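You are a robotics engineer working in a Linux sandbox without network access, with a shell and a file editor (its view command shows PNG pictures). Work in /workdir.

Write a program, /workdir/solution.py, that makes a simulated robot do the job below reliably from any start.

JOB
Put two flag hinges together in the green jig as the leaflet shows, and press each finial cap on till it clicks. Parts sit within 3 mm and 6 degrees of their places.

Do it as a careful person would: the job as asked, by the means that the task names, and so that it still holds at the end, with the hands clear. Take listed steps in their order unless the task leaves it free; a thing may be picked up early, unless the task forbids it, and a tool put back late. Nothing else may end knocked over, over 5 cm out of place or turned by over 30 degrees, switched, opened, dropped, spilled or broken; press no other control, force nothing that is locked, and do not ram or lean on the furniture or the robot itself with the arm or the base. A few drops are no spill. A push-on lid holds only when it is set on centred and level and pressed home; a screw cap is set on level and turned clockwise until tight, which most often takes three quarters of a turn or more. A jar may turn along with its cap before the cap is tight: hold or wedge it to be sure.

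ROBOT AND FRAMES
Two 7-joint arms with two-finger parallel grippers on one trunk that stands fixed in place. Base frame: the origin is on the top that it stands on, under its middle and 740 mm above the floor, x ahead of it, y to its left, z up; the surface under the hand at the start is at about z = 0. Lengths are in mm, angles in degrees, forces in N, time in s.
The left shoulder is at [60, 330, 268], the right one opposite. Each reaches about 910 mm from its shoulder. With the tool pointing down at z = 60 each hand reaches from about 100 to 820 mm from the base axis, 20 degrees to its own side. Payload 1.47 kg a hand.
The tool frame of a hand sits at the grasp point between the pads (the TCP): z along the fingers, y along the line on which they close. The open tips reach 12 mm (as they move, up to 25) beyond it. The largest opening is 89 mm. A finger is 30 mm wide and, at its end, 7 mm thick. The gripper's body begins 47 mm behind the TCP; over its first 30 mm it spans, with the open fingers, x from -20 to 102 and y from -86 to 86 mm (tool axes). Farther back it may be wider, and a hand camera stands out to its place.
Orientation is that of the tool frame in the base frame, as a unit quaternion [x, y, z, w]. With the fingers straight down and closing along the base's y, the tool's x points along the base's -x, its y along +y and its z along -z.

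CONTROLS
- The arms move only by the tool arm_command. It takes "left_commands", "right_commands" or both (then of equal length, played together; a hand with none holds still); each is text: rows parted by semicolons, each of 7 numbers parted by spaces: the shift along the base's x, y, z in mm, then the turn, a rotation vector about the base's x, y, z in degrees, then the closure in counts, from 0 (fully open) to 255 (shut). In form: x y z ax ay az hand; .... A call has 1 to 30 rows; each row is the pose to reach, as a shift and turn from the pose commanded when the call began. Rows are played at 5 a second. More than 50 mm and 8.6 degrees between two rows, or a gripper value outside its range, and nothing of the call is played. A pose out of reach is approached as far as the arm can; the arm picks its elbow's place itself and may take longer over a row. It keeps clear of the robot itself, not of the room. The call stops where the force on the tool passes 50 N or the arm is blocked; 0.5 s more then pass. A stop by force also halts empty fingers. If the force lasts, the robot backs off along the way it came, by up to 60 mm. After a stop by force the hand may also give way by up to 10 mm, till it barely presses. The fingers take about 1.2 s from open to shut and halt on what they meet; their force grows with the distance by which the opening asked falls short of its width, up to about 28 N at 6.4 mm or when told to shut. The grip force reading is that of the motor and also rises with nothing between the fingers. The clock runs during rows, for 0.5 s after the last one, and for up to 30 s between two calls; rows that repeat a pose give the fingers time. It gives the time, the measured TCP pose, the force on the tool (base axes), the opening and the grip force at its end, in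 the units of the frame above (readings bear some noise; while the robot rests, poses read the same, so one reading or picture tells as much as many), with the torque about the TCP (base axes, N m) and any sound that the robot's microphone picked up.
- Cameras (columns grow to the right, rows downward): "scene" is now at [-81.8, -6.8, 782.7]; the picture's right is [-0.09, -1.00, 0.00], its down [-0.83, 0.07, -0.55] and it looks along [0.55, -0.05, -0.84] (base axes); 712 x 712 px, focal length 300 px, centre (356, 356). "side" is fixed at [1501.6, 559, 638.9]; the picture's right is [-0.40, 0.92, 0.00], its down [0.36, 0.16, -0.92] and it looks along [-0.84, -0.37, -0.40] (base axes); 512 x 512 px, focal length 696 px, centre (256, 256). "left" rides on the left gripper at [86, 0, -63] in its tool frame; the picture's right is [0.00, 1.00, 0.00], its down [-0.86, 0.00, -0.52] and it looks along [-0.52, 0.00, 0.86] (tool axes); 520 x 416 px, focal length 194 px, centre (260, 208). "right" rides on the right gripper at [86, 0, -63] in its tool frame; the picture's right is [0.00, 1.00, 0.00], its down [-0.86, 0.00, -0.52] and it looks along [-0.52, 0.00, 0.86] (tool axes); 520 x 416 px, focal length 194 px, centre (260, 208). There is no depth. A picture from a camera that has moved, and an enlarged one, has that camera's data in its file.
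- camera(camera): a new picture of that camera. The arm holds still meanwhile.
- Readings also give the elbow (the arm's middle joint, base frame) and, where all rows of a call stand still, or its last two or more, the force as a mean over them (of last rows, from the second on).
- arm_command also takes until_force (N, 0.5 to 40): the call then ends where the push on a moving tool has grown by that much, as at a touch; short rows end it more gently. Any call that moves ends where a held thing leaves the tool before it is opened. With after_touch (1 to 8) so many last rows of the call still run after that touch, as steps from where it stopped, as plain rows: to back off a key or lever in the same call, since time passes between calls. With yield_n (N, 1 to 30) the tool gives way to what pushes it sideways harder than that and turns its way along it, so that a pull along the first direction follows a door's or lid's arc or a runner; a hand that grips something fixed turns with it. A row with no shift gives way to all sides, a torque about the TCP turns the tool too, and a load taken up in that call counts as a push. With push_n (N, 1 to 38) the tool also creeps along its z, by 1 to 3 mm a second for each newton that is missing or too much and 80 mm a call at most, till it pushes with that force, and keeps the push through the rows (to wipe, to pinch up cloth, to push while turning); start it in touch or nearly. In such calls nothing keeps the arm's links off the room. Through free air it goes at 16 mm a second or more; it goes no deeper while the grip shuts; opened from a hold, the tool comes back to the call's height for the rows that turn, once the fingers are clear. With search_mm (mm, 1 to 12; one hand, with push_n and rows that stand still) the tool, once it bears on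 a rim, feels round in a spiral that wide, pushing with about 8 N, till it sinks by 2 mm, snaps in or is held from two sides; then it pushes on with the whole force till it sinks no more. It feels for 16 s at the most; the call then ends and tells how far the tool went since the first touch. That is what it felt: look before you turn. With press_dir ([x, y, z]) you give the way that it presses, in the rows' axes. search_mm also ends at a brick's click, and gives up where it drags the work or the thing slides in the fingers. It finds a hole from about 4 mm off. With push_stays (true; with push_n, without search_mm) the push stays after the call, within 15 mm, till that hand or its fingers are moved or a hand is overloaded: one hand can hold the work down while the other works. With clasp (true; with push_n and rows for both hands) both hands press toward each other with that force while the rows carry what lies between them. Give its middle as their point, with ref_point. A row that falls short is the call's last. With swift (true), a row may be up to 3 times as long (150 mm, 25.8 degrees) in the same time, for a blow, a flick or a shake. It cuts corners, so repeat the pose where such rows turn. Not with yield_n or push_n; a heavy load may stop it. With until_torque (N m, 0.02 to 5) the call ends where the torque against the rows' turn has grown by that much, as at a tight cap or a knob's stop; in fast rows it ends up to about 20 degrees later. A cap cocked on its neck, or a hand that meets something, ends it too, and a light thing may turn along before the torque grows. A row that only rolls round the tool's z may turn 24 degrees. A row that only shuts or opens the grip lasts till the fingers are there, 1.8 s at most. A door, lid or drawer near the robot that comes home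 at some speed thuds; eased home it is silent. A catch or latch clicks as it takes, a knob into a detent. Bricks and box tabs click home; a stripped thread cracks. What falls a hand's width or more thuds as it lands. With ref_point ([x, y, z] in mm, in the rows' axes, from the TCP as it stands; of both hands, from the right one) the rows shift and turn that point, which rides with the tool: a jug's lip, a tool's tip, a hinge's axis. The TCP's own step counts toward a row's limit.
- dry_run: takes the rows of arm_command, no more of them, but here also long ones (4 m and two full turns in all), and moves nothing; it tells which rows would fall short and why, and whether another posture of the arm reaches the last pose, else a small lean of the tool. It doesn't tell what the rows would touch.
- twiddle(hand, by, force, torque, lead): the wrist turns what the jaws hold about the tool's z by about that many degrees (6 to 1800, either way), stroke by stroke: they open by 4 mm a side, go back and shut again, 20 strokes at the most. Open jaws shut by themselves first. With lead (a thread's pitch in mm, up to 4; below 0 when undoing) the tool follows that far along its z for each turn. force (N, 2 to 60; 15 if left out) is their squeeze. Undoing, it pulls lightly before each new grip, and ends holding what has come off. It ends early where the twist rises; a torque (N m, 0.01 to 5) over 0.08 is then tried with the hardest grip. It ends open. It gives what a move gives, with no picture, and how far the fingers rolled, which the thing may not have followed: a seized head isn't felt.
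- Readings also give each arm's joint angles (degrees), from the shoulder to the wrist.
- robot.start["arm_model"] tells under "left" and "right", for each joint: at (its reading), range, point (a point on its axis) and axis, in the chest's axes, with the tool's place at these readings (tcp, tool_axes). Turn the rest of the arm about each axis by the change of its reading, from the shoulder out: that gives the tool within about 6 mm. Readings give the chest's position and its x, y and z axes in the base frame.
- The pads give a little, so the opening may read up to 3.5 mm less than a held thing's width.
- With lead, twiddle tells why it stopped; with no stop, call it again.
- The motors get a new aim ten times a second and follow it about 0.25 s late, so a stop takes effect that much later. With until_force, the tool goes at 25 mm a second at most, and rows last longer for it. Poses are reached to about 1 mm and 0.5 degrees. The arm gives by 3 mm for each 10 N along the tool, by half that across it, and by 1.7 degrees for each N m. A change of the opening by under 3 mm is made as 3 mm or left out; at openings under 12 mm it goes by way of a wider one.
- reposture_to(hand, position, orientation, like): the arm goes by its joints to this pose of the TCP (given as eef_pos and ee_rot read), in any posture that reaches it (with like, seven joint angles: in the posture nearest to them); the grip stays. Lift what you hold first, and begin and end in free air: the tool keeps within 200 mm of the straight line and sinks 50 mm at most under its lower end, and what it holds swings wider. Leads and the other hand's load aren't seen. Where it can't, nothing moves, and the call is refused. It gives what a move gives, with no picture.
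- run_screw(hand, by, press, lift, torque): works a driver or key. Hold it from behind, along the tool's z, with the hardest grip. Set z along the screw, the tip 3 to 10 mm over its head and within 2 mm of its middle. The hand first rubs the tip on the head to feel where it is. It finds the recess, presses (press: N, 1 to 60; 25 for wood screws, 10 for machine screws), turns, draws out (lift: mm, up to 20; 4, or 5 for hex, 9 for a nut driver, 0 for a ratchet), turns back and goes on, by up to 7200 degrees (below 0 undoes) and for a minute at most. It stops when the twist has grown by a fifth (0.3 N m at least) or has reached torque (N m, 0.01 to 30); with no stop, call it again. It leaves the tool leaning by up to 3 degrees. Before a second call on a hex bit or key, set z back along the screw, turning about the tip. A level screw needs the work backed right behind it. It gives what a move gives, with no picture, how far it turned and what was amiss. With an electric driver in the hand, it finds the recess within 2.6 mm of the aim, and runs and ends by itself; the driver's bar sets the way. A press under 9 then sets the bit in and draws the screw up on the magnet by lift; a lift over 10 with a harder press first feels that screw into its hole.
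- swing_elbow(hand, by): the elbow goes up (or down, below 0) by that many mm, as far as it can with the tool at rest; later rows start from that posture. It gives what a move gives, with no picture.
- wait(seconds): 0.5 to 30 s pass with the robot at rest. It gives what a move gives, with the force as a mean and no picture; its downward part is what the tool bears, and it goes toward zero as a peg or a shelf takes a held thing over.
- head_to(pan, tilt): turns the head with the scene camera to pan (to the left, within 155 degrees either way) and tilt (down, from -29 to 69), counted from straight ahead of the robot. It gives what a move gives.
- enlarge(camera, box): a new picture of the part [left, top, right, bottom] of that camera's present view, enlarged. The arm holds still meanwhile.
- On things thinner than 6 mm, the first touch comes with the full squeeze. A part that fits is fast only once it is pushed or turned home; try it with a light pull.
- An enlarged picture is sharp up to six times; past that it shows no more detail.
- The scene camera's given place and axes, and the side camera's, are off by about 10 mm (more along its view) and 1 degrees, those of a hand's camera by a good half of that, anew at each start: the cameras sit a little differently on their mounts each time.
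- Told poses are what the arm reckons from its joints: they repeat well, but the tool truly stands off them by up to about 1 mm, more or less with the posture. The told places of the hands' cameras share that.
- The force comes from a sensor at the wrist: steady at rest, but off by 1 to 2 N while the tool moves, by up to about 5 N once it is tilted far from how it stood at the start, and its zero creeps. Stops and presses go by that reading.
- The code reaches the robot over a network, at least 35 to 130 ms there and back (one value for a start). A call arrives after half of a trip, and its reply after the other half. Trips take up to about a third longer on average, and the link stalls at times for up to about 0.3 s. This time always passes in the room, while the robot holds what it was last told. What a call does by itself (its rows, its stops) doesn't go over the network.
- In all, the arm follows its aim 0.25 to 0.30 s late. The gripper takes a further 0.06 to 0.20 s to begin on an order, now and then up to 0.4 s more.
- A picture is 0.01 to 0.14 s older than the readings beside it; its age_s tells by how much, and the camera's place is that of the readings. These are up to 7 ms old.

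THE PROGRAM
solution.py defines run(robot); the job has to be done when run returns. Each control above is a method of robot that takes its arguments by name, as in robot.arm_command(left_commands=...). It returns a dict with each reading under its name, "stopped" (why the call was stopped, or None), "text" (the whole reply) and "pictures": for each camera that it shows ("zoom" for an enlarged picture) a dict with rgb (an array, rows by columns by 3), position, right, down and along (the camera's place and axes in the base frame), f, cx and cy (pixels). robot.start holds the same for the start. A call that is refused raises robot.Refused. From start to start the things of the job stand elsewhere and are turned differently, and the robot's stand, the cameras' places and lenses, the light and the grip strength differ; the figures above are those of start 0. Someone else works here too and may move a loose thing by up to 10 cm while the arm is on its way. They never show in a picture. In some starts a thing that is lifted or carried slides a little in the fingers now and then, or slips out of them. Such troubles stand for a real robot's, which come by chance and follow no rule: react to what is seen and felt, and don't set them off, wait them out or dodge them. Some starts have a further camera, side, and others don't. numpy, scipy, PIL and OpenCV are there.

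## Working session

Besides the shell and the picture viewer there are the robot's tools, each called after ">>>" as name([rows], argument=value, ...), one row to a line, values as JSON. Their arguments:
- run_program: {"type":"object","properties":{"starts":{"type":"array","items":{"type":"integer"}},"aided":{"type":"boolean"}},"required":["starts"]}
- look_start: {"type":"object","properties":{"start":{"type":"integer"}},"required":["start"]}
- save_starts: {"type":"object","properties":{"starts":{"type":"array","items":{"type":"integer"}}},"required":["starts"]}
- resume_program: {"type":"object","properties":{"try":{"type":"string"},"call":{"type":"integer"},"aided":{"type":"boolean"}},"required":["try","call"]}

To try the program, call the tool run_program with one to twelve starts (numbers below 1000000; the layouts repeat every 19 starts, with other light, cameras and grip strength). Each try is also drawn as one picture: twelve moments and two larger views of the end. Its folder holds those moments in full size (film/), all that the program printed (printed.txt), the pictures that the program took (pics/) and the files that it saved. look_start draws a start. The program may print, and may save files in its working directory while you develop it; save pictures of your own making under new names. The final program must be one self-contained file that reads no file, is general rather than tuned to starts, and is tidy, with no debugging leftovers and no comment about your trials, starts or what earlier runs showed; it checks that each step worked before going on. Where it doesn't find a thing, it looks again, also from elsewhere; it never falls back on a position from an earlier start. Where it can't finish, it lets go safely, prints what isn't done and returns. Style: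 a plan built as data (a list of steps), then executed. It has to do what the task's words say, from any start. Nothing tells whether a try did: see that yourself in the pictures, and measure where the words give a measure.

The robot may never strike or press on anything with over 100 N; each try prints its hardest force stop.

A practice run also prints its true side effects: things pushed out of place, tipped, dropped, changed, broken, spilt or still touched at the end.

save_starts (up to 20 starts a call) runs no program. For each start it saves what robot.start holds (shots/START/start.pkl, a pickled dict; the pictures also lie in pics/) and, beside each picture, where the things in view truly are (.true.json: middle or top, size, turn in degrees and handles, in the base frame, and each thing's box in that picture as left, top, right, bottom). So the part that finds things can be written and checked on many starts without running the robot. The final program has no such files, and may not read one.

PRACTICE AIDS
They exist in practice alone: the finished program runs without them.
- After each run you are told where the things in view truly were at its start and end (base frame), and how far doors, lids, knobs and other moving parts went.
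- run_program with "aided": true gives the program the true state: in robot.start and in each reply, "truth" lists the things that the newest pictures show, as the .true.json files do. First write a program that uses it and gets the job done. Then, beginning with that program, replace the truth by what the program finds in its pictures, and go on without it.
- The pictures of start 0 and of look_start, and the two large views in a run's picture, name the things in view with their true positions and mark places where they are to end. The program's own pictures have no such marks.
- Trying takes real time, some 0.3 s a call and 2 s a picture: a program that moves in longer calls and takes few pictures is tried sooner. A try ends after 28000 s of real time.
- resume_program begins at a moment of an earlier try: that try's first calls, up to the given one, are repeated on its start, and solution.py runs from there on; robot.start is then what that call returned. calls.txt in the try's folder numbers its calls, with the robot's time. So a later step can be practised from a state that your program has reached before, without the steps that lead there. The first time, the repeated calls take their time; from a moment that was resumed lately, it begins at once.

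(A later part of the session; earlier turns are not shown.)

>>> run_program(starts=[5], aided=true)

```text
start 5: the program ran to its end; ended at 1 s after 8 calls; force stops 0; side effects: none; picture: runs/002_start5/film.png
truly, at the start (base frame, mm): headed hinge pin middle [472.0, -490.0, 60.0], turned -52.0 degrees; flag leaf middle [-55.0, -105.0, 20.0], turned -73.0 degrees; flag leaf middle [334.0, -175.0, 6.0], turned -20.0 degrees; red thrust ring middle [269.0, -322.0, 4.0], turned 17.0 degrees; brass washer middle [535.0, -571.0, 28.0], turned -52.0 degrees; headed hinge pin middle [503.0, -530.0, 60.0], turned -52.0 degrees; flag leaf middle [100.0, 5.0, 27.0], turned -105.0 degrees; flag leaf middle [62.0, -134.0, 32.0], turned -9.0 degrees; red thrust ring middle [427.0, -574.0, 4.0], turned 39.0 degrees; brass washer middle [565.0, -608.0, 28.0], turned -52.0 degrees; black finial cap middle [489.0, -299.0, 9.0], turned -7.0 degrees; black finial cap middle [484.0, -426.0, 9.0], turned 102.0 degrees; flag hinge pair leaflet middle [459.0, -63.0, 133.0], turned -48.0 degrees; wooden pin board middle [544.0, -525.0, 17.0], turned -52.0 degrees
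truly, at the end (base frame, mm): headed hinge pin middle [472.0, -490.0, 60.0], turned -52.0 degrees; flag leaf middle [-55.0, -105.0, 20.0], turned -73.0 degrees; flag leaf middle [334.0, -175.0, 6.0], turned -20.0 degrees; red thrust ring middle [269.0, -322.0, 4.0], turned 17.0 degrees; brass washer middle [535.0, -571.0, 28.0], turned -52.0 degrees; headed hinge pin middle [503.0, -530.0, 60.0], turned -52.0 degrees; flag leaf middle [100.0, 5.0, 27.0], turned -105.0 degrees; flag leaf middle [62.0, -134.0, 32.0], turned -9.0 degrees; red thrust ring middle [427.0, -574.0, 4.0], turned 39.0 degrees; brass washer middle [565.0, -608.0, 28.0], turned -52.0 degrees; black finial cap middle [489.0, -299.0, 9.0], turned -7.0 degrees; black finial cap middle [484.0, -426.0, 9.0], turned 102.0 degrees; flag hinge pair leaflet middle [459.0, -63.0, 133.0], turned -48.0 degrees; wooden pin board middle [544.0, -525.0, 17.0], turned -52.0 degrees
_subclasshook__', '__weakref__', '_answer', '_n', 'start']
3.56 times; it has an f, cx and cy of its own (712, 712, 3) {'position': array([-98.3, -21.4, 770.9]), 'right': array([-0.3281, -0.9446,  0.    ]), 'down': array([-0.8641,  0.3002, -0.4039]), 'along': array([ 0.3816, -0.1325, -0.9148]), 'f': 1145.0, 'cx': 573.2, 'cy': 591.0, 'age_s': 0.026}
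7.12 times; it has an f, cx and cy of its own (712, 712, 3) {'position': array([-98.3, -21.4, 770.9]), 'right': array([-0.3281, -0.9446,  0.    ]), 'down': array([-0.8641,  0.3002, -0.404 ]), 'along': array([ 0.3816, -0.1325, -0.9148]), 'f': 2290.1, 'cx': 1075.1, 'cy': 1039.5, 'age_s': 0.043}
7.12 times; it has an f, cx and cy of its own (712, 712, 3) {'position': array([-98.3, -21.4, 770.9]), 'right': array([-0.3281, -0.9446,  0.    ]), 'down': array([-0.8641,  0.3002, -0.4039]), 'along': array([ 0.3816, -0.1325, -0.9148]), 'f': 2290.1, 'cx': 754.7, 'cy': 1253.1, 'age_s': 0.046}
7.12 times; it has an f, cx and cy of its own (712, 712, 3) {'position': array([-98.3, -21.4, 770.9]), 'right': array([-0.3281, -0.9446,  0.    ]), 'down': array([-0.8641,  0.3002, -0.404 ]), 'along': array([ 0.3816, -0.1325, -0.9148]), 'f': 2290.1, 'cx': 469.9, 'cy': 1181.9, 'age_s': 0.04}
7.12 times; it has an f, cx and cy of its own (712, 712, 3) {'position': array([-98.3, -21.4, 770.9]), 'right': array([-0.3281, -0.9446,  0.    ]), 'down': array([-0.8641,  0.3002, -0.404 ]), 'along': array([ 0.3816, -0.1325, -0.9148]), 'f': 2290.1, 'cx': 897.1, 'cy': 612.3, 'age_s': 0.033}
7.12 times; it has an f, cx and cy of its own (712, 712, 3) {'position': array([-98.3, -21.4, 770.9]), 'right': array([-0.3281, -0.9446,  0.    ]), 'down': array([-0.8641,  0.3002, -0.404 ]), 'along': array([ 0.3816, -0.1325, -0.9148]), 'f': 2290.1, 'cx': 541.1, 'cy': 897.1, 'age_s': 0.026}
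7.12 times; it has an f, cx and cy of its own (712, 712, 3) {'position': array([-98.3, -21.4, 770.9]), 'right': array([-0.3281, -0.9446,  0.    ]), 'down': array([-0.8641,  0.3002, -0.404 ]), 'along': array([ 0.3816, -0.1325, -0.9148]), 'f': 2290.1, 'cx': -28.5, 'cy': 754.7, 'age_s': 0.02}
7.12 times; it has an f, cx and cy of its own (712, 712, 3) {'position': array([-98.3, -21.4, 770.9]), 'right': array([-0.3281, -0.9446,  0.    ]), 'down': array([-0.8641,  0.3002, -0.404 ]), 'along': array([ 0.3816, -0.1325, -0.9148]), 'f': 2290.1, 'cx': -277.7, 'cy': 1181.9, 'age_s': 0.046}
dict_keys(['stopped', 'text', '7.12 times; it has an f, cx and cy of its own', 'truth', 'pictures'])
```

```bash
cd /workdir; ls -R runs/002_start5; head -c 5000 runs/002_start5/printed.txt; cat runs/002_start5/calls.txt
```

```text
runs/002_start5:
calls.txt
film
film.png
pics
printed.txt
solution.py

runs/002_start5/film:
00_0s.png
01_0s.png
02_0s.png
03_0s.png
04_0s.png
05_0s.png
06_1s.png
07_1s.png
08_1s.png
09_1s.png
10_1s.png
11_1s.png

runs/002_start5/pics:
000_left.json
000_left.png
000_right.json
000_right.png
000_scene.json
000_scene.png
000_side.json
000_side.png
001_zoom.json
001_zoom.png
002_zoom.json
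002_zoom.png
003_zoom.json
003_zoom.png
004_zoom.json
004_zoom.png
005_zoom.json
005_zoom.png
006_zoom.json
006_zoom.png
007_zoom.json
007_zoom.png
008_zoom.json
008_zoom.png
dict_keys(['stopped', 'text', 'time_s', 'left_eef_pos', 'left_ee_rot', 'left_contact_force', 'left_moment', 'left_finger_gap', 'left_gripper_force', 'left_joint angles', 'left_elbow', 'right_eef_pos', 'right_ee_rot', 'right_contact_force', 'right_moment', 'right_finger_gap', 'right_gripper_force', 'right_joint angles', 'right_elbow', 'chest position', 'chest axes', 'head pan, tilt', 'truth', 'pictures', 'arm_model'])
[{'name': 'headed hinge pin', 'centre': [472.0, -490.0, 60.0], 'size': [18.0, 18.0, 111.0], 'yaw': -52.0, 'tilt': 0, 'foot_top_z': [4.0, 115.0]}, {'name': 'flag leaf', 'centre': [-55.0, -105.0, 20.0], 'size': [65.0, 18.0, 40.0], 'yaw': -73.0, 'tilt': 0, 'foot_top_z': [0.0, 40.0]}, {'name': 'flag leaf', 'centre': [334.0, -175.0, 6.0], 'size': [65.0, 18.0, 40.0], 'yaw': -20.0, 'tilt': 90, 'foot_top_z': [-7.0, 19.0]}, {'name': 'red thrust ring', 'centre': [269.0, -322.0, 4.0], 'size': [22.0, 22.0, 8.0], 'yaw': 17.0, 'tilt': 0, 'foot_top_z': [0.0, 8.0]}, {'name': 'brass washer', 'centre': [535.0, -571.0, 28.0], 'size': [22.0, 22.0, 4.0], 'yaw': -52.0, 'tilt': 0, 'foot_top_z': [26.0, 30.0]}, {'name': 'headed hinge pin', 'centre': [503.0, -530.0, 60.0], 'size': [18.0, 18.0, 111.0], 'yaw': -52.0, 'tilt': 0, 'foot_top_z': [4.0, 115.0]}, {'name': 'flag leaf', 'centre': [100.0, 5.0, 27.0], 'size': [65.0, 18.0, 40.0], 'yaw': -105.0, 'tilt': 14, 'foot_top_z': [-1.0, 54.0]}, {'name': 'flag leaf', 'centre': [62.0, -134.0, 32.0], 'size': [65.0, 18.0, 40.0], 'yaw': -9.0, 'tilt': 0, 'foot_top_z': [12.0, 52.0]}, {'name': 'red thrust ring', 'centre': [427.0, -574.0, 4.0], 'size': [22.0, 22.0, 8.0], 'yaw':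 39.0, 'tilt': 0, 'foot_top_z': [0.0, 8.0]}, {'name': 'brass washer', 'centre': [565.0, -608.0, 28.0], 'size': [22.0, 22.0, 4.0], 'yaw': -52.0, 'tilt': 0, 'foot_top_z': [26.0, 30.0]}, {'name': 'black finial cap', 'centre': [489.0, -299.0, 9.0], 'size': [18.0, 18.0, 28.0], 'yaw': -7.0, 'tilt': 91, 'foot_top_z': [-2.0, 19.0]}, {'name': 'black finial cap', 'centre': [484.0, -426.0, 9.0], 'size': [18.0, 18.0, 28.0], 'yaw': 102.0, 'tilt': 102, 'foot_top_z': [-7.0, 24.0]}, {'name': 'flag hinge pair leaflet', 'centre': [459.0, -63.0, 133.0], 'size': [420.0, 193.0, 265.0], 'yaw': -48.0, 'tilt': 0, 'foot_top_z': [0.0, 265.0]}, {'name': 'wooden pin board', 'centre': [544.0, -525.0, 17.0], 'size': [200.0, 140.0, 33.0], 'yaw': -52.0, 'tilt': 0, 'foot_top_z': [0.0, 33.0]}]
['Refused', '__class__', '__copy__', '__deepcopy__', '__delattr__', '__dict__', '__dir__', '__doc__', '__eq__', '__firstlineno__', '__format__', '__ge__', '__getattr__', '__getattribute__', '__getstate__', '__gt__', '__hash__', '__init__', '__init_subclass__', '__le__', '__lt__', '__module__', '__ne__', '__new__', '__reduce__', '__reduce_ex__', '__repr__', '__setattr__', '__sizeof__', '__static_attributes__', '__str__', '__subclasshook__', '__weakref__', '_answer', '_n', 'start']
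3.56 times; it has an f, cx and cy of its own (712, 712, 3) {'position': array([-98.3, -21.4, 770.9]), 'right': array([-0.3281, -0.9446,  0.    ]), 'down': array([-0.8641,  0.3002, -0.4039]), 'along': array([ 0.3816, -0.1325, -0.9148]), 'f': 1145.0, 'cx': 573.2, 'cy': 591.0, 'age_s': 0.026}
7.12 times; it has an f, cx and cy of its own (712, 712, 3) {'position': array([-98.3, -21.4, 770.9]), 'right': array([-0.3281, -0.9446,  0.    ]), 'down': array([-0.8641,  0.3002, -0.404 ]), 'along': array([ 0.3816, -0.1325, -0.9148]), 'f': 2290.1, 'cx': 1075.1, 'cy': 1039.5, 'age_s': 0.043}
7.12 times; it has an f, cx and cy of its own (712, 712, 3) {'position': array([-98.3, -21.4, 770.9]), 'right': array([-0.3281, -0.9446,  0.    ]), 'down': array([-0.8641,  0.3002, -0.4039]), 'along': array([ 0.3816, -0.1325, -0.9148]), 'f': 2290.1, 'cx': 754.7, 'cy': 1253.1, 'age_s': 0.046}
7.12 times; it has an f, cx and cy of its own (712, 712, 3) {'position': array([-98.3, -21.4, 770.9]), 'right': array([-0.3281, -0.9446,  0.    ]), 'down': array([-0.8641,  0.3002, -0.404 ]), 'along': array([ 0.3816, -0.1325, -0.9148]), 'f': 2290.1, 'cx': 469.9, 'cy': 1181.9, 'age_s': 0.04}
7.12 times; it has an f, cx and cy of its own (712, 712, 3) {'position': array([-98.3, -21.4, 770.9]), 'right': array([-0.3281, -0.9446,  0.    ]), 'down': array([-0.8641,  0.3002, -0.404 ]), 'along': array([ 0.3816, -0.1325, -0.9148]), 'f': 2290.1, 'cx': 897.1, 'cy': 612.3, 'age_s': 0.033}
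7.12 times; it has an f, cx and cy of its own (712, 712, 3) {'position': array([-98.3, -21.4, 770.9]), 'right': array([-0.3281, -0.9446,  0.    ]), 'down': array([-0.8641,  0.3002, -0.404 ]), 'along': array([ 0.3816, -0.1325, -0.9148]), 'f': 2290.1, 'cx': 541.1, 'cy': 897.1, 'age_s': 0.026}
7.12 times; it has an f, cx and cy of its own (712, 712, 3) {'position': array([-98.3, -21.4, 770.9]), 'right': array([-0.3281, -0.9446,  0.    ]), 'down': array([-0.8641,  0.3002, -0.404 ]), 'along': array([ 0.3816, -0.1325, -0.9148]), 'f': 2290.1, 'cx': -28.5, 'cy': 754.7, 'age_s': 0.02}
7.12 times; it has an f, cx and cy of its own (712, 712, 3) {'position':1 0.1 s enlarge
2 0.1 s enlarge
3 0.2 s enlarge
4 0.3 s enlarge
5 0.3 s enlarge
6 0.4 s enlarge
7 0.5 s enlarge
8 0.5 s enlarge
```

View /workdir/runs/002_start5/film.png

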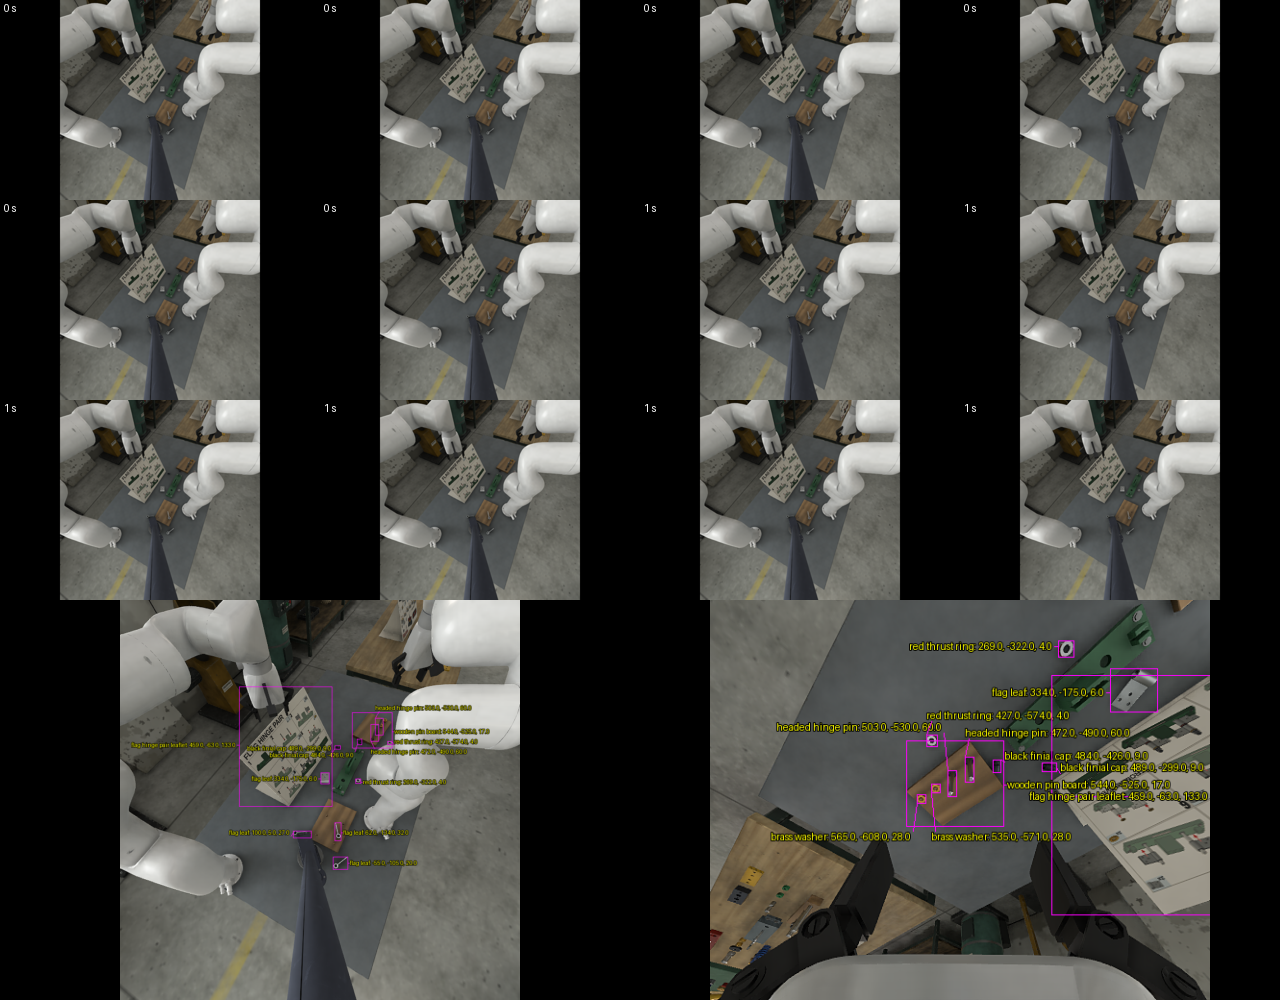

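View /workdir/runs/002_start5/pics/001_zoom.png

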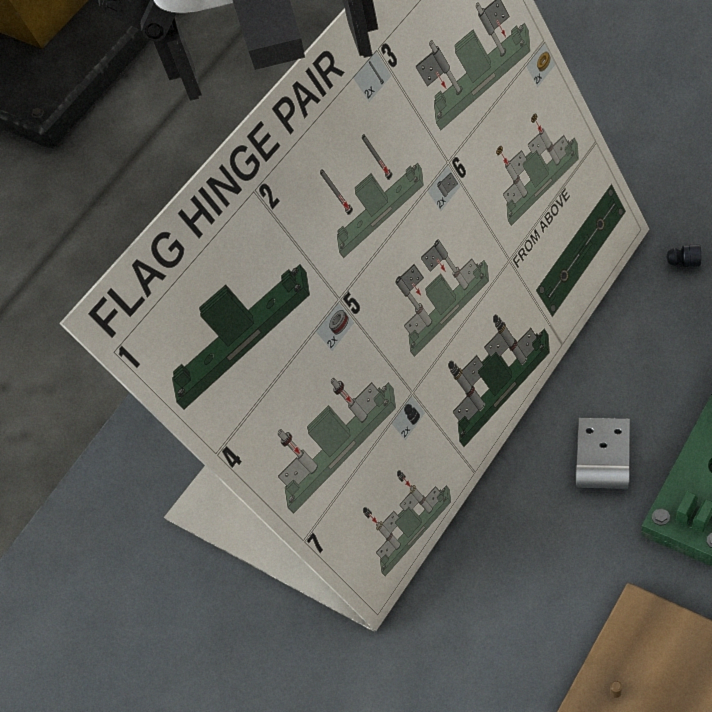

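View /workdir/runs/002_start5/pics/007_zoom.png

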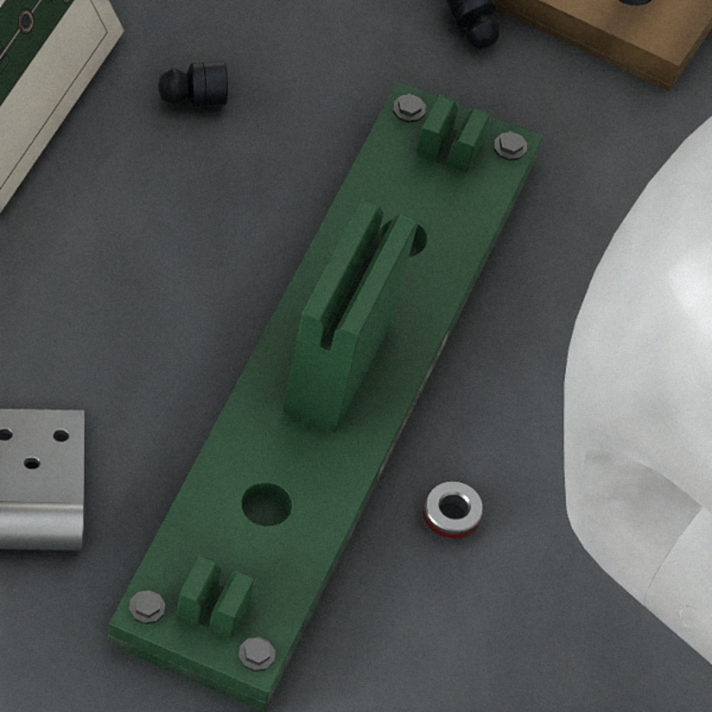

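View /workdir/runs/002_start5/pics/008_zoom.png

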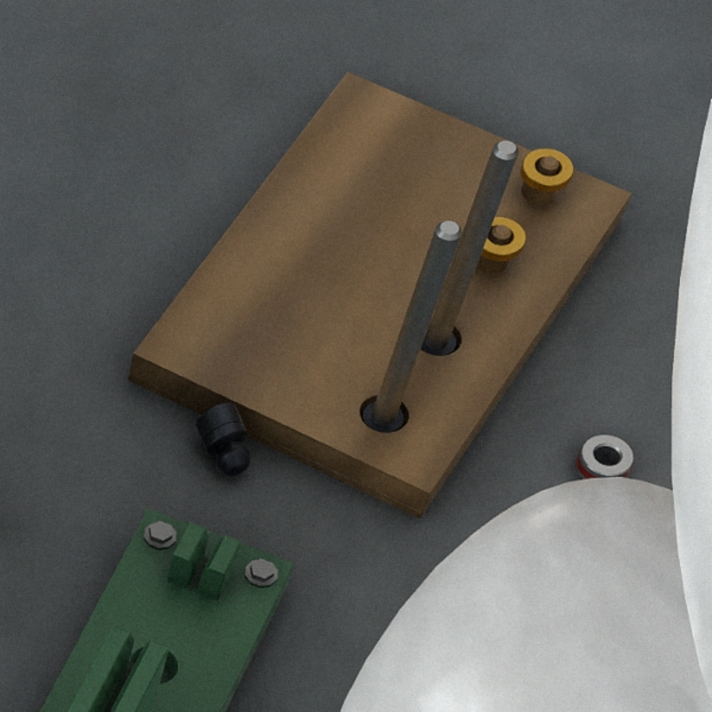

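```bash
cd /workdir; cat > dev/rect.py <<'E'
import cv2,numpy as np,json
d='runs/002_start5/pics/'
c1=json.load(open(d+'001_zoom.json'))
def norm(p,c): return [(p[0]-c['cx'])/c['f'],(p[1]-c['cy'])/c['f']]
# corners in 001: TL(62,323), BL(375,630), BR(648,230), TR by line intersect
def inter(a,b,c,e):
    l1=np.cross([*a,1],[*b,1]);l2=np.cross([*c,1],[*e,1]);p=np.cross(l1,l2);return p[:2]/p[2]
TR=inter((62,323),(385,0),(648,230),(538,0))
src=np.float32([norm(p,c1) for p in [(62,323),TR,(648,230),(375,630)]])
W,H=2100,1485
Hm=cv2.getPerspectiveTransform(src,np.float32([[0,0],[W,0],[W,H],[0,H]]))
out=np.zeros((H,W,3),np.uint8)
for i in range(1,7):
    c=json.load(open(d+f'00{i}_zoom.json'));im=cv2.imread(d+f'00{i}_zoom.png')
    K=np.array([[c['f'],0,c['cx']],[0,c['f'],c['cy']],[0,0,1]])
    w=cv2.warpPerspective(im,Hm@np.linalg.inv(K),(W,H),flags=cv2.INTER_CUBIC)
    m=cv2.warpPerspective(np.ones(im.shape[:2],np.uint8),Hm@np.linalg.inv(K),(W,H),flags=cv2.INTER_NEAREST)
    m=cv2.erode(m,np.ones((9,9)))
    out[m>0]=w[m>0]
cv2.imwrite('dev/leaflet.png',np.clip(out*1.5,0,255).astype(np.uint8))
E
python3 dev/rect.py
```

```text
(no output)
```

View /workdir/dev/leaflet.png

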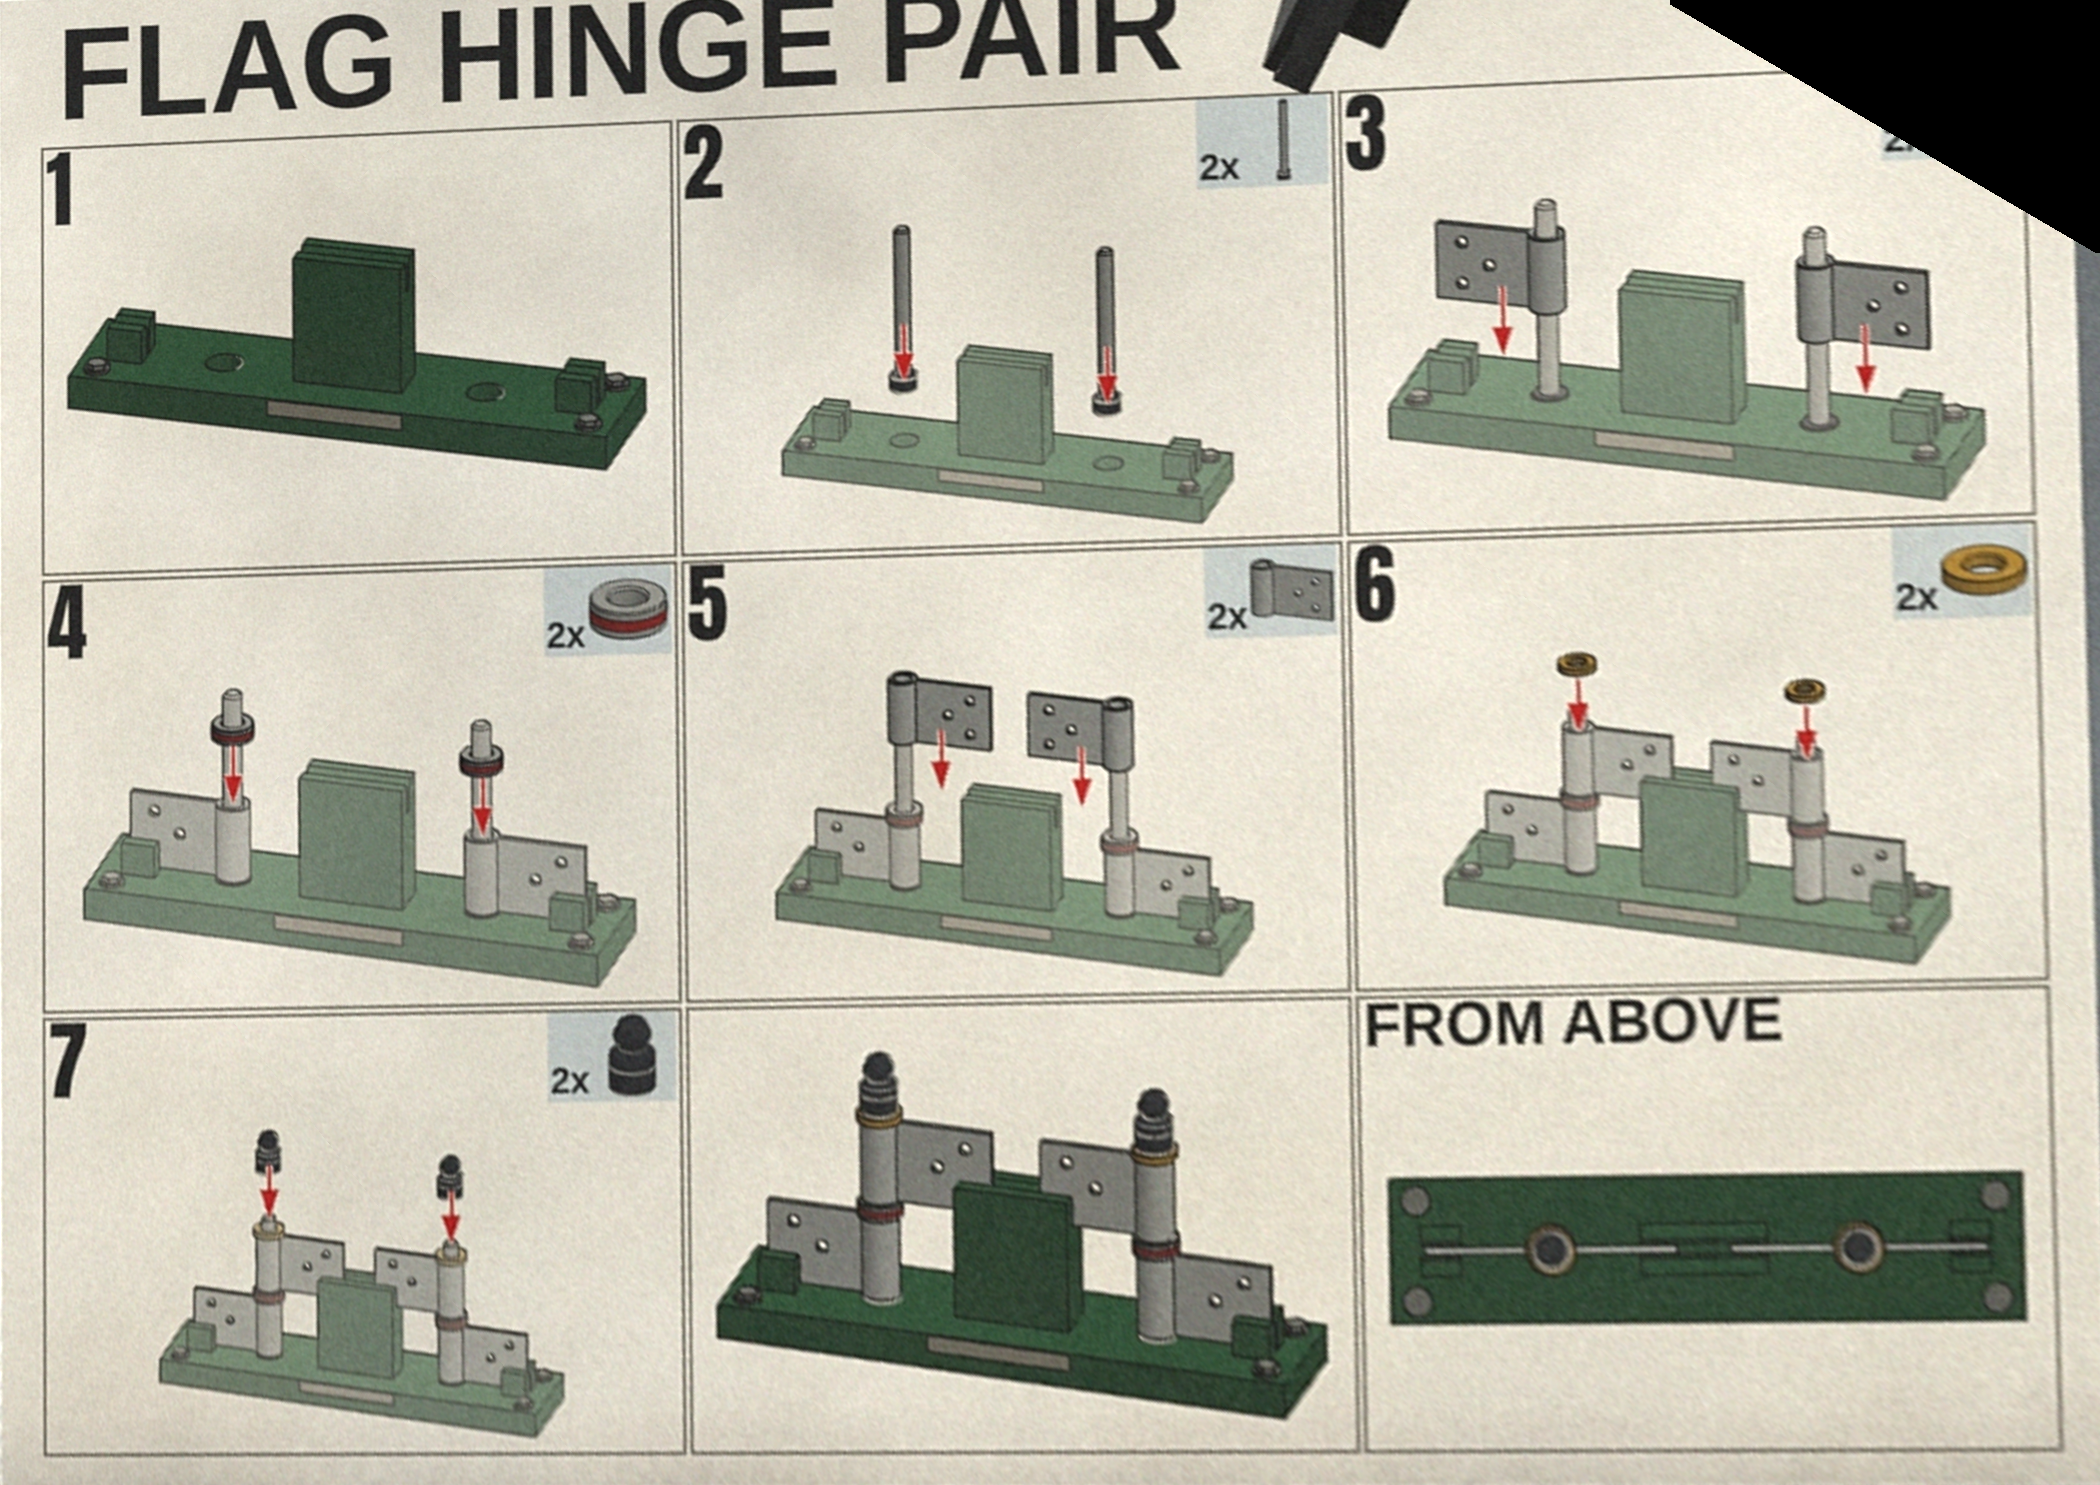

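View /workdir/dev/m1.png

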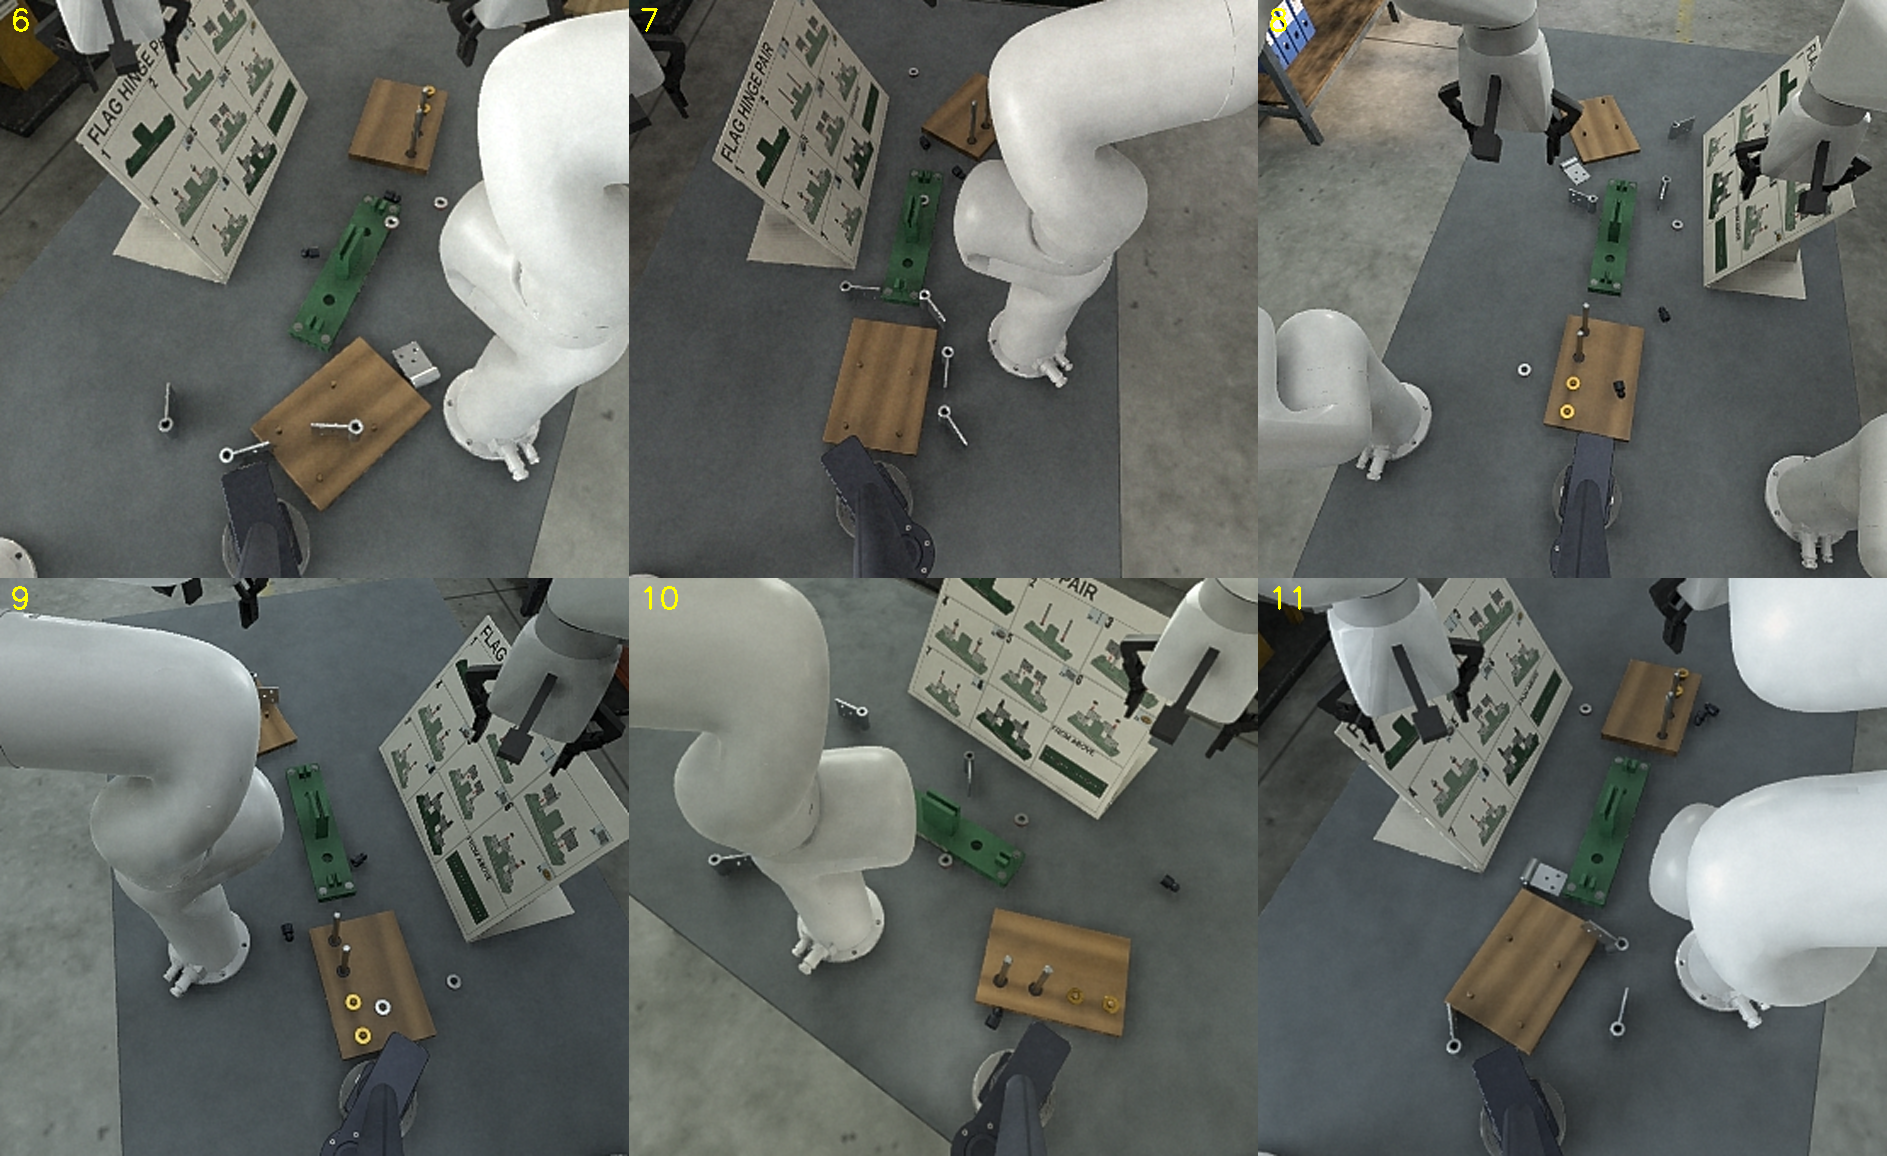

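View /workdir/dev/m2.png

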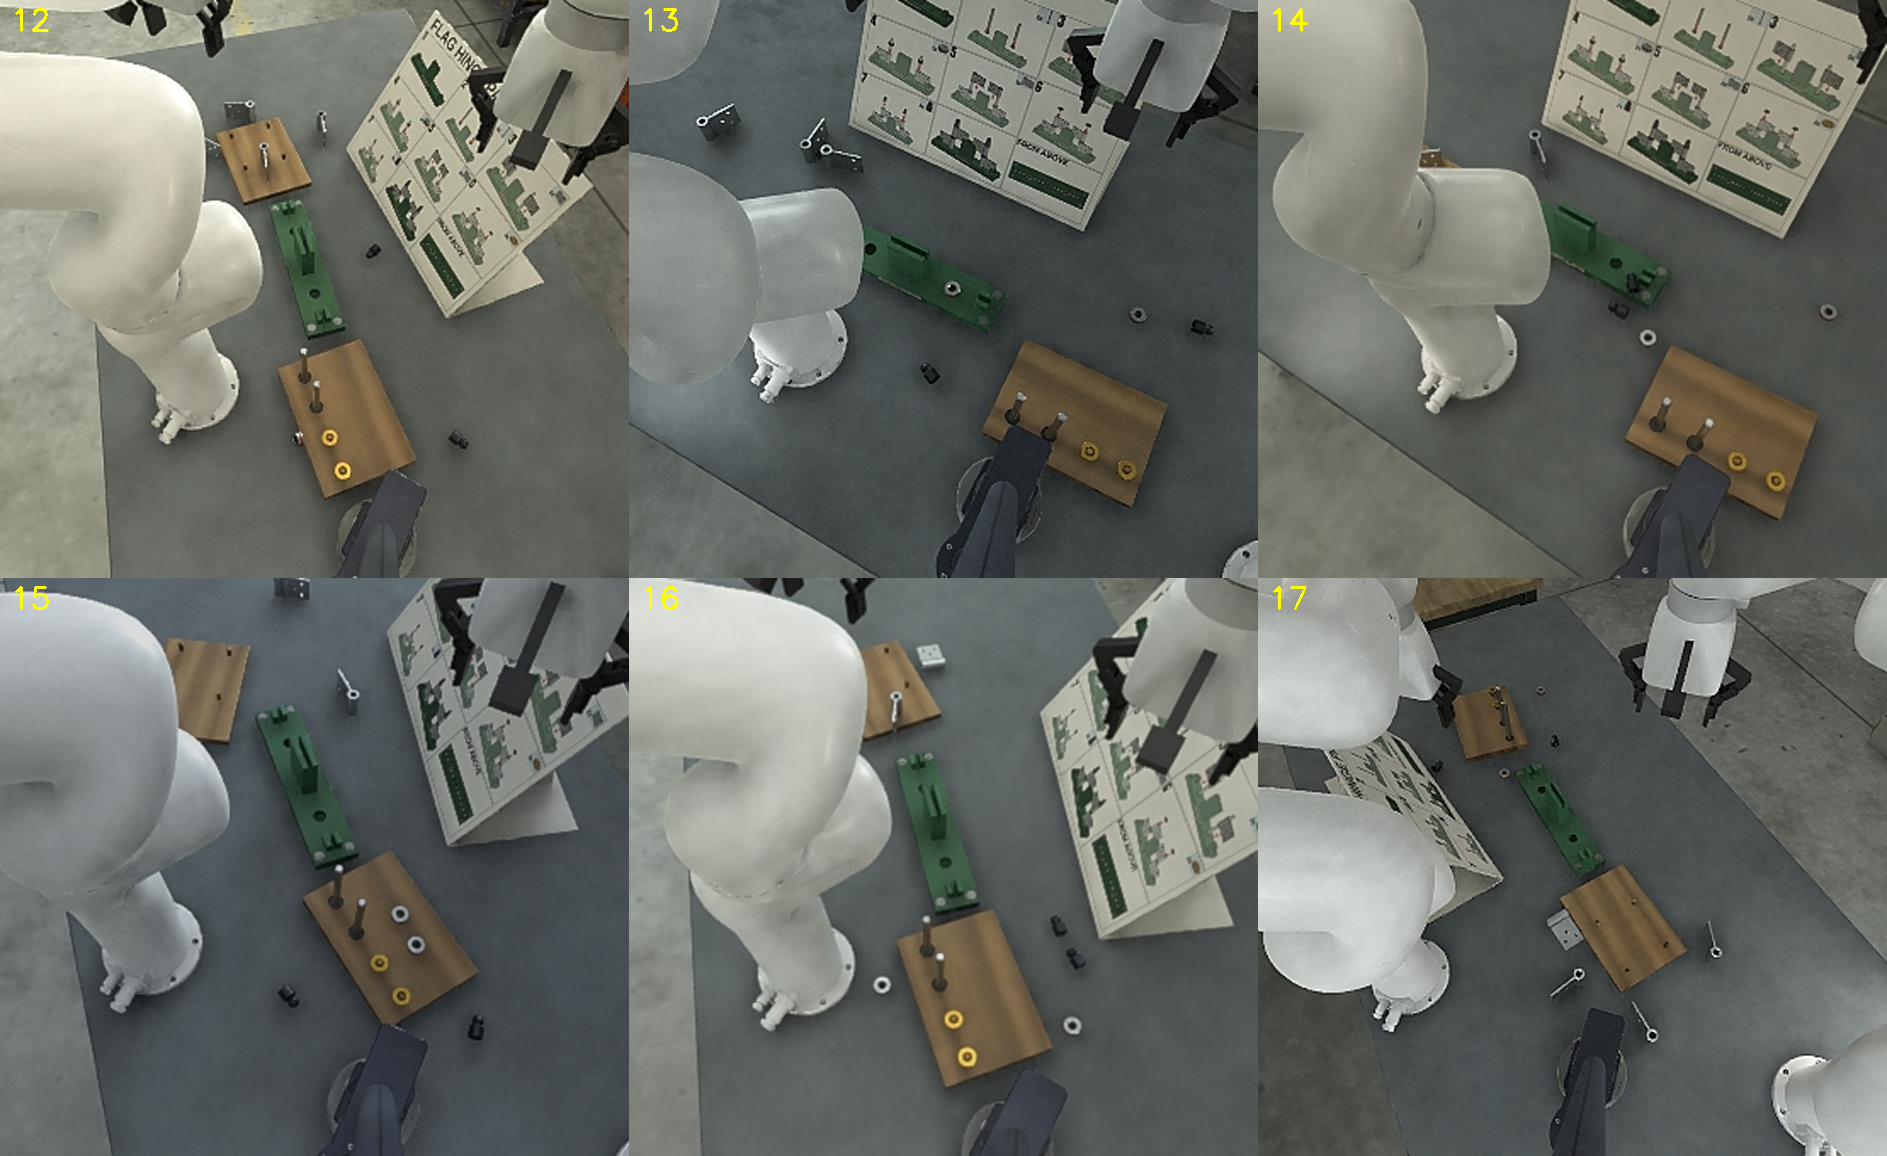

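>>> save_starts(starts=[19,20,21,22,23,24,25,26,27,28,29,30,31,32,33,34,35,36,37,38])

```text
shots/19: start.pkl, pics/000_scene.true.json, pics/000_right.true.json, pics/000_left.true.json, pics/000_side.true.json
shots/20: start.pkl, pics/000_scene.true.json, pics/000_right.true.json, pics/000_left.true.json, pics/000_side.true.json
shots/21: start.pkl, pics/000_scene.true.json, pics/000_right.true.json, pics/000_left.true.json, pics/000_side.true.json
shots/22: start.pkl, pics/000_scene.true.json, pics/000_right.true.json, pics/000_left.true.json, pics/000_side.true.json
shots/23: start.pkl, pics/000_scene.true.json, pics/000_right.true.json, pics/000_left.true.json, pics/000_side.true.json
shots/24: start.pkl, pics/000_scene.true.json, pics/000_right.true.json, pics/000_left.true.json, pics/000_side.true.json
shots/25: start.pkl, pics/000_scene.true.json, pics/000_right.true.json, pics/000_left.true.json, pics/000_side.true.json
shots/26: start.pkl, pics/000_scene.true.json, pics/000_right.true.json, pics/000_left.true.json, pics/000_side.true.json
shots/27: start.pkl, pics/000_scene.true.json, pics/000_right.true.json, pics/000_left.true.json, pics/000_side.true.json
shots/28: start.pkl, pics/000_scene.true.json, pics/000_right.true.json, pics/000_left.true.json, pics/000_side.true.json
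shots/29: start.pkl, pics/000_scene.true.json, pics/000_right.true.json, pics/000_left.true.json, pics/000_side.true.json
shots/30: start.pkl, pics/000_scene.true.json, pics/000_right.true.json, pics/000_left.true.json, pics/000_side.true.json
shots/31: start.pkl, pics/000_scene.true.json, pics/000_right.true.json, pics/000_left.true.json, pics/000_side.true.json
shots/32: start.pkl, pics/000_scene.true.json, pics/000_right.true.json, pics/000_left.true.json, pics/000_side.true.json
shots/33: start.pkl, pics/000_scene.true.json, pics/000_right.true.json, pics/000_left.true.json, pics/000_side.true.json
shots/34: start.pkl, pics/000_scene.true.json, pics/000_right.true.json, pics/000_left.true.json, pics/000_side.true.json
shots/35: start.pkl, pics/000_scene.true.json, pics/000_right.true.json, pics/000_left.true.json, pics/000_side.true.json
shots/36: start.pkl, pics/000_scene.true.json, pics/000_right.true.json, pics/000_left.true.json, pics/000_side.true.json
shots/37: start.pkl, pics/000_scene.true.json, pics/000_right.true.json, pics/000_left.true.json, pics/000_side.true.json
shots/38: start.pkl, pics/000_scene.true.json, pics/000_right.true.json, pics/000_left.true.json, pics/000_side.true.json
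```

```bash
cd /workdir; cat > dev/cmp.py <<'E'
import json,glob,pickle,sys
import numpy as np
def th(s):
    th={}
    for f in glob.glob(f'shots/{s}/pics/*.true.json'):
        for t in json.load(open(f))['things']:
            th[(t['name'],tuple(t['centre']))]=t
    return th
for s in range(19,39):
    a=th(s%19);b=th(s)
    d=pickle.load(open(f'shots/{s}/start.pkl','rb'))
    P=d['pictures']
    print(s,list(P),d['left_eef_pos'],d['head pan, tilt'],P['scene']['f'],P['left']['f'],P['scene']['rgb'].shape,P['left']['rgb'].shape,[k for k in b if k not in a])
E
python3 dev/cmp.py; df -h /workdir
```

```text
19 ['scene', 'right', 'left', 'side'] [397.1, 237.9, 317.5] [9.5, 56.7] 265.2 193.6 (712, 712, 3) (416, 520, 3) []
20 ['scene', 'right', 'left', 'side'] [361.7, 397.3, 342.7] [14.9, 59.2] 365.9 193.6 (712, 712, 3) (416, 520, 3) [('red thrust ring', (457.0, 305.0, 4.0)), ('black finial cap', (690.0, 345.0, 25.0))]
21 ['scene', 'right', 'left', 'side'] [397.8, 503.2, 287.6] [37.6, 62.4] 355.6 193.6 (712, 712, 3) (416, 520, 3) [('flag leaf', (219.0, 719.0, 20.0)), ('flag leaf', (214.0, 341.0, 20.0)), ('flag hinge pair leaflet', (552.0, 229.0, 133.0))]
22 ['scene', 'right', 'left', 'side'] [404.3, 496.9, 327.5] [31.3, 63.3] 286.9 193.6 (712, 712, 3) (416, 520, 3) [('flag leaf', (355.0, 414.0, 20.0)), ('flag leaf', (374.0, 223.0, 20.0)), ('red thrust ring', (90.0, -61.0, 4.0)), ('black finial cap', (240.0, 303.0, 9.0)), ('wooden leaf board', (534.0, 498.0, 13.0))]
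23 ['scene', 'right', 'left', 'side'] [388.7, -48.3, 281.9] [-38.8, 64.5] 295.4 193.6 (712, 712, 3) (416, 520, 3) [('headed hinge pin', (258.0, -505.0, 60.0)), ('brass washer', (267.0, -655.0, 28.0)), ('flag hinge pair leaflet', (556.0, -396.0, 133.0)), ('wooden leaf board', (161.0, -54.0, 13.0)), ('wooden pin board', (297.0, -575.0, 17.0))]
24 ['scene', 'right', 'left', 'side'] [386.5, -63.1, 321.6] [-24.5, 64.7] 358.8 193.6 (712, 712, 3) (416, 520, 3) [('wooden leaf board', (103.0, -132.0, 13.0))]
25 ['scene', 'right', 'left', 'side'] [387.2, -56.7, 334.6] [-20.7, 59.8] 282.0 193.6 (712, 712, 3) (416, 520, 3) [('wooden leaf board', (118.0, -138.0, 13.0))]
26 ['scene', 'right', 'left', 'side'] [386.0, -65.5, 343.2] [-32.3, 59.6] 333.9 193.6 (712, 712, 3) (416, 520, 3) [('wooden leaf board', (138.0, -103.0, 13.0))]
27 ['scene', 'right', 'left', 'side'] [358.7, 156.1, 356.7] [-3.7, 57.9] 266.0 193.6 (712, 712, 3) (416, 520, 3) []
28 ['scene', 'right', 'left', 'side'] [397.3, 502.4, 305.0] [19.3, 61.1] 281.2 193.6 (712, 712, 3) (416, 520, 3) []
29 ['scene', 'right', 'left', 'side'] [414.9, 464.2, 328.6] [34.6, 62.7] 307.9 193.6 (712, 712, 3) (416, 520, 3) []
30 ['scene', 'right', 'left', 'side'] [389.2, -49.5, 323.7] [-28.8, 60.3] 338.4 193.6 (712, 712, 3) (416, 520, 3) []
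31 ['scene', 'right', 'left', 'side'] [356.5, 514.3, 272.1] [22.1, 60.1] 304.3 193.6 (712, 712, 3) (416, 520, 3) [('flag leaf', (480.0, 607.0, 20.0)), ('red thrust ring', (282.0, 423.0, 4.0))]
32 ['scene', 'right', 'left', 'side'] [186.5, 710.1, 294.1] [26.9, 64.9] 271.0 193.6 (712, 712, 3) (416, 520, 3) [('flag leaf', (309.0, 656.0, 20.0)), ('black finial cap', (339.0, -150.0, 9.0)), ('flag hinge pair leaflet', (507.0, 265.0, 133.0))]
33 ['scene', 'right', 'left', 'side'] [433.3, 472.0, 282.0] [34.1, 63.1] 310.0 193.6 (712, 712, 3) (416, 520, 3) []
34 ['scene', 'right', 'left', 'side'] [395.6, 504.2, 281.6] [29.2, 61.7] 353.9 193.6 (712, 712, 3) (416, 520, 3) [('flag leaf', (439.0, 601.0, 26.0))]
35 ['scene', 'right', 'left', 'side'] [398.2, 447.6, 319.9] [32.0, 60.5] 292.3 193.6 (712, 712, 3) (416, 520, 3) []
36 ['scene', 'right', 'left', 'side'] [393.6, 449.0, 283.5] [8.7, 59.3] 274.9 193.6 (712, 712, 3) (416, 520, 3) [('brass washer', (691.0, 418.0, 28.0)), ('black finial cap', (638.0, 263.0, 9.0))]
37 ['scene', 'right', 'left', 'side'] [352.3, 363.6, 356.9] [30.3, 62.5] 307.3 193.6 (712, 712, 3) (416, 520, 3) []
38 ['scene', 'right', 'left', 'side'] [337.1, 199.8, 369.6] [4.8, 56.9] 278.6 193.6 (712, 712, 3) (416, 520, 3) []
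Filesystem      Size  Used Avail Use% Mounted on
/dev/vda        252G  1.6G   80G   2% /
```

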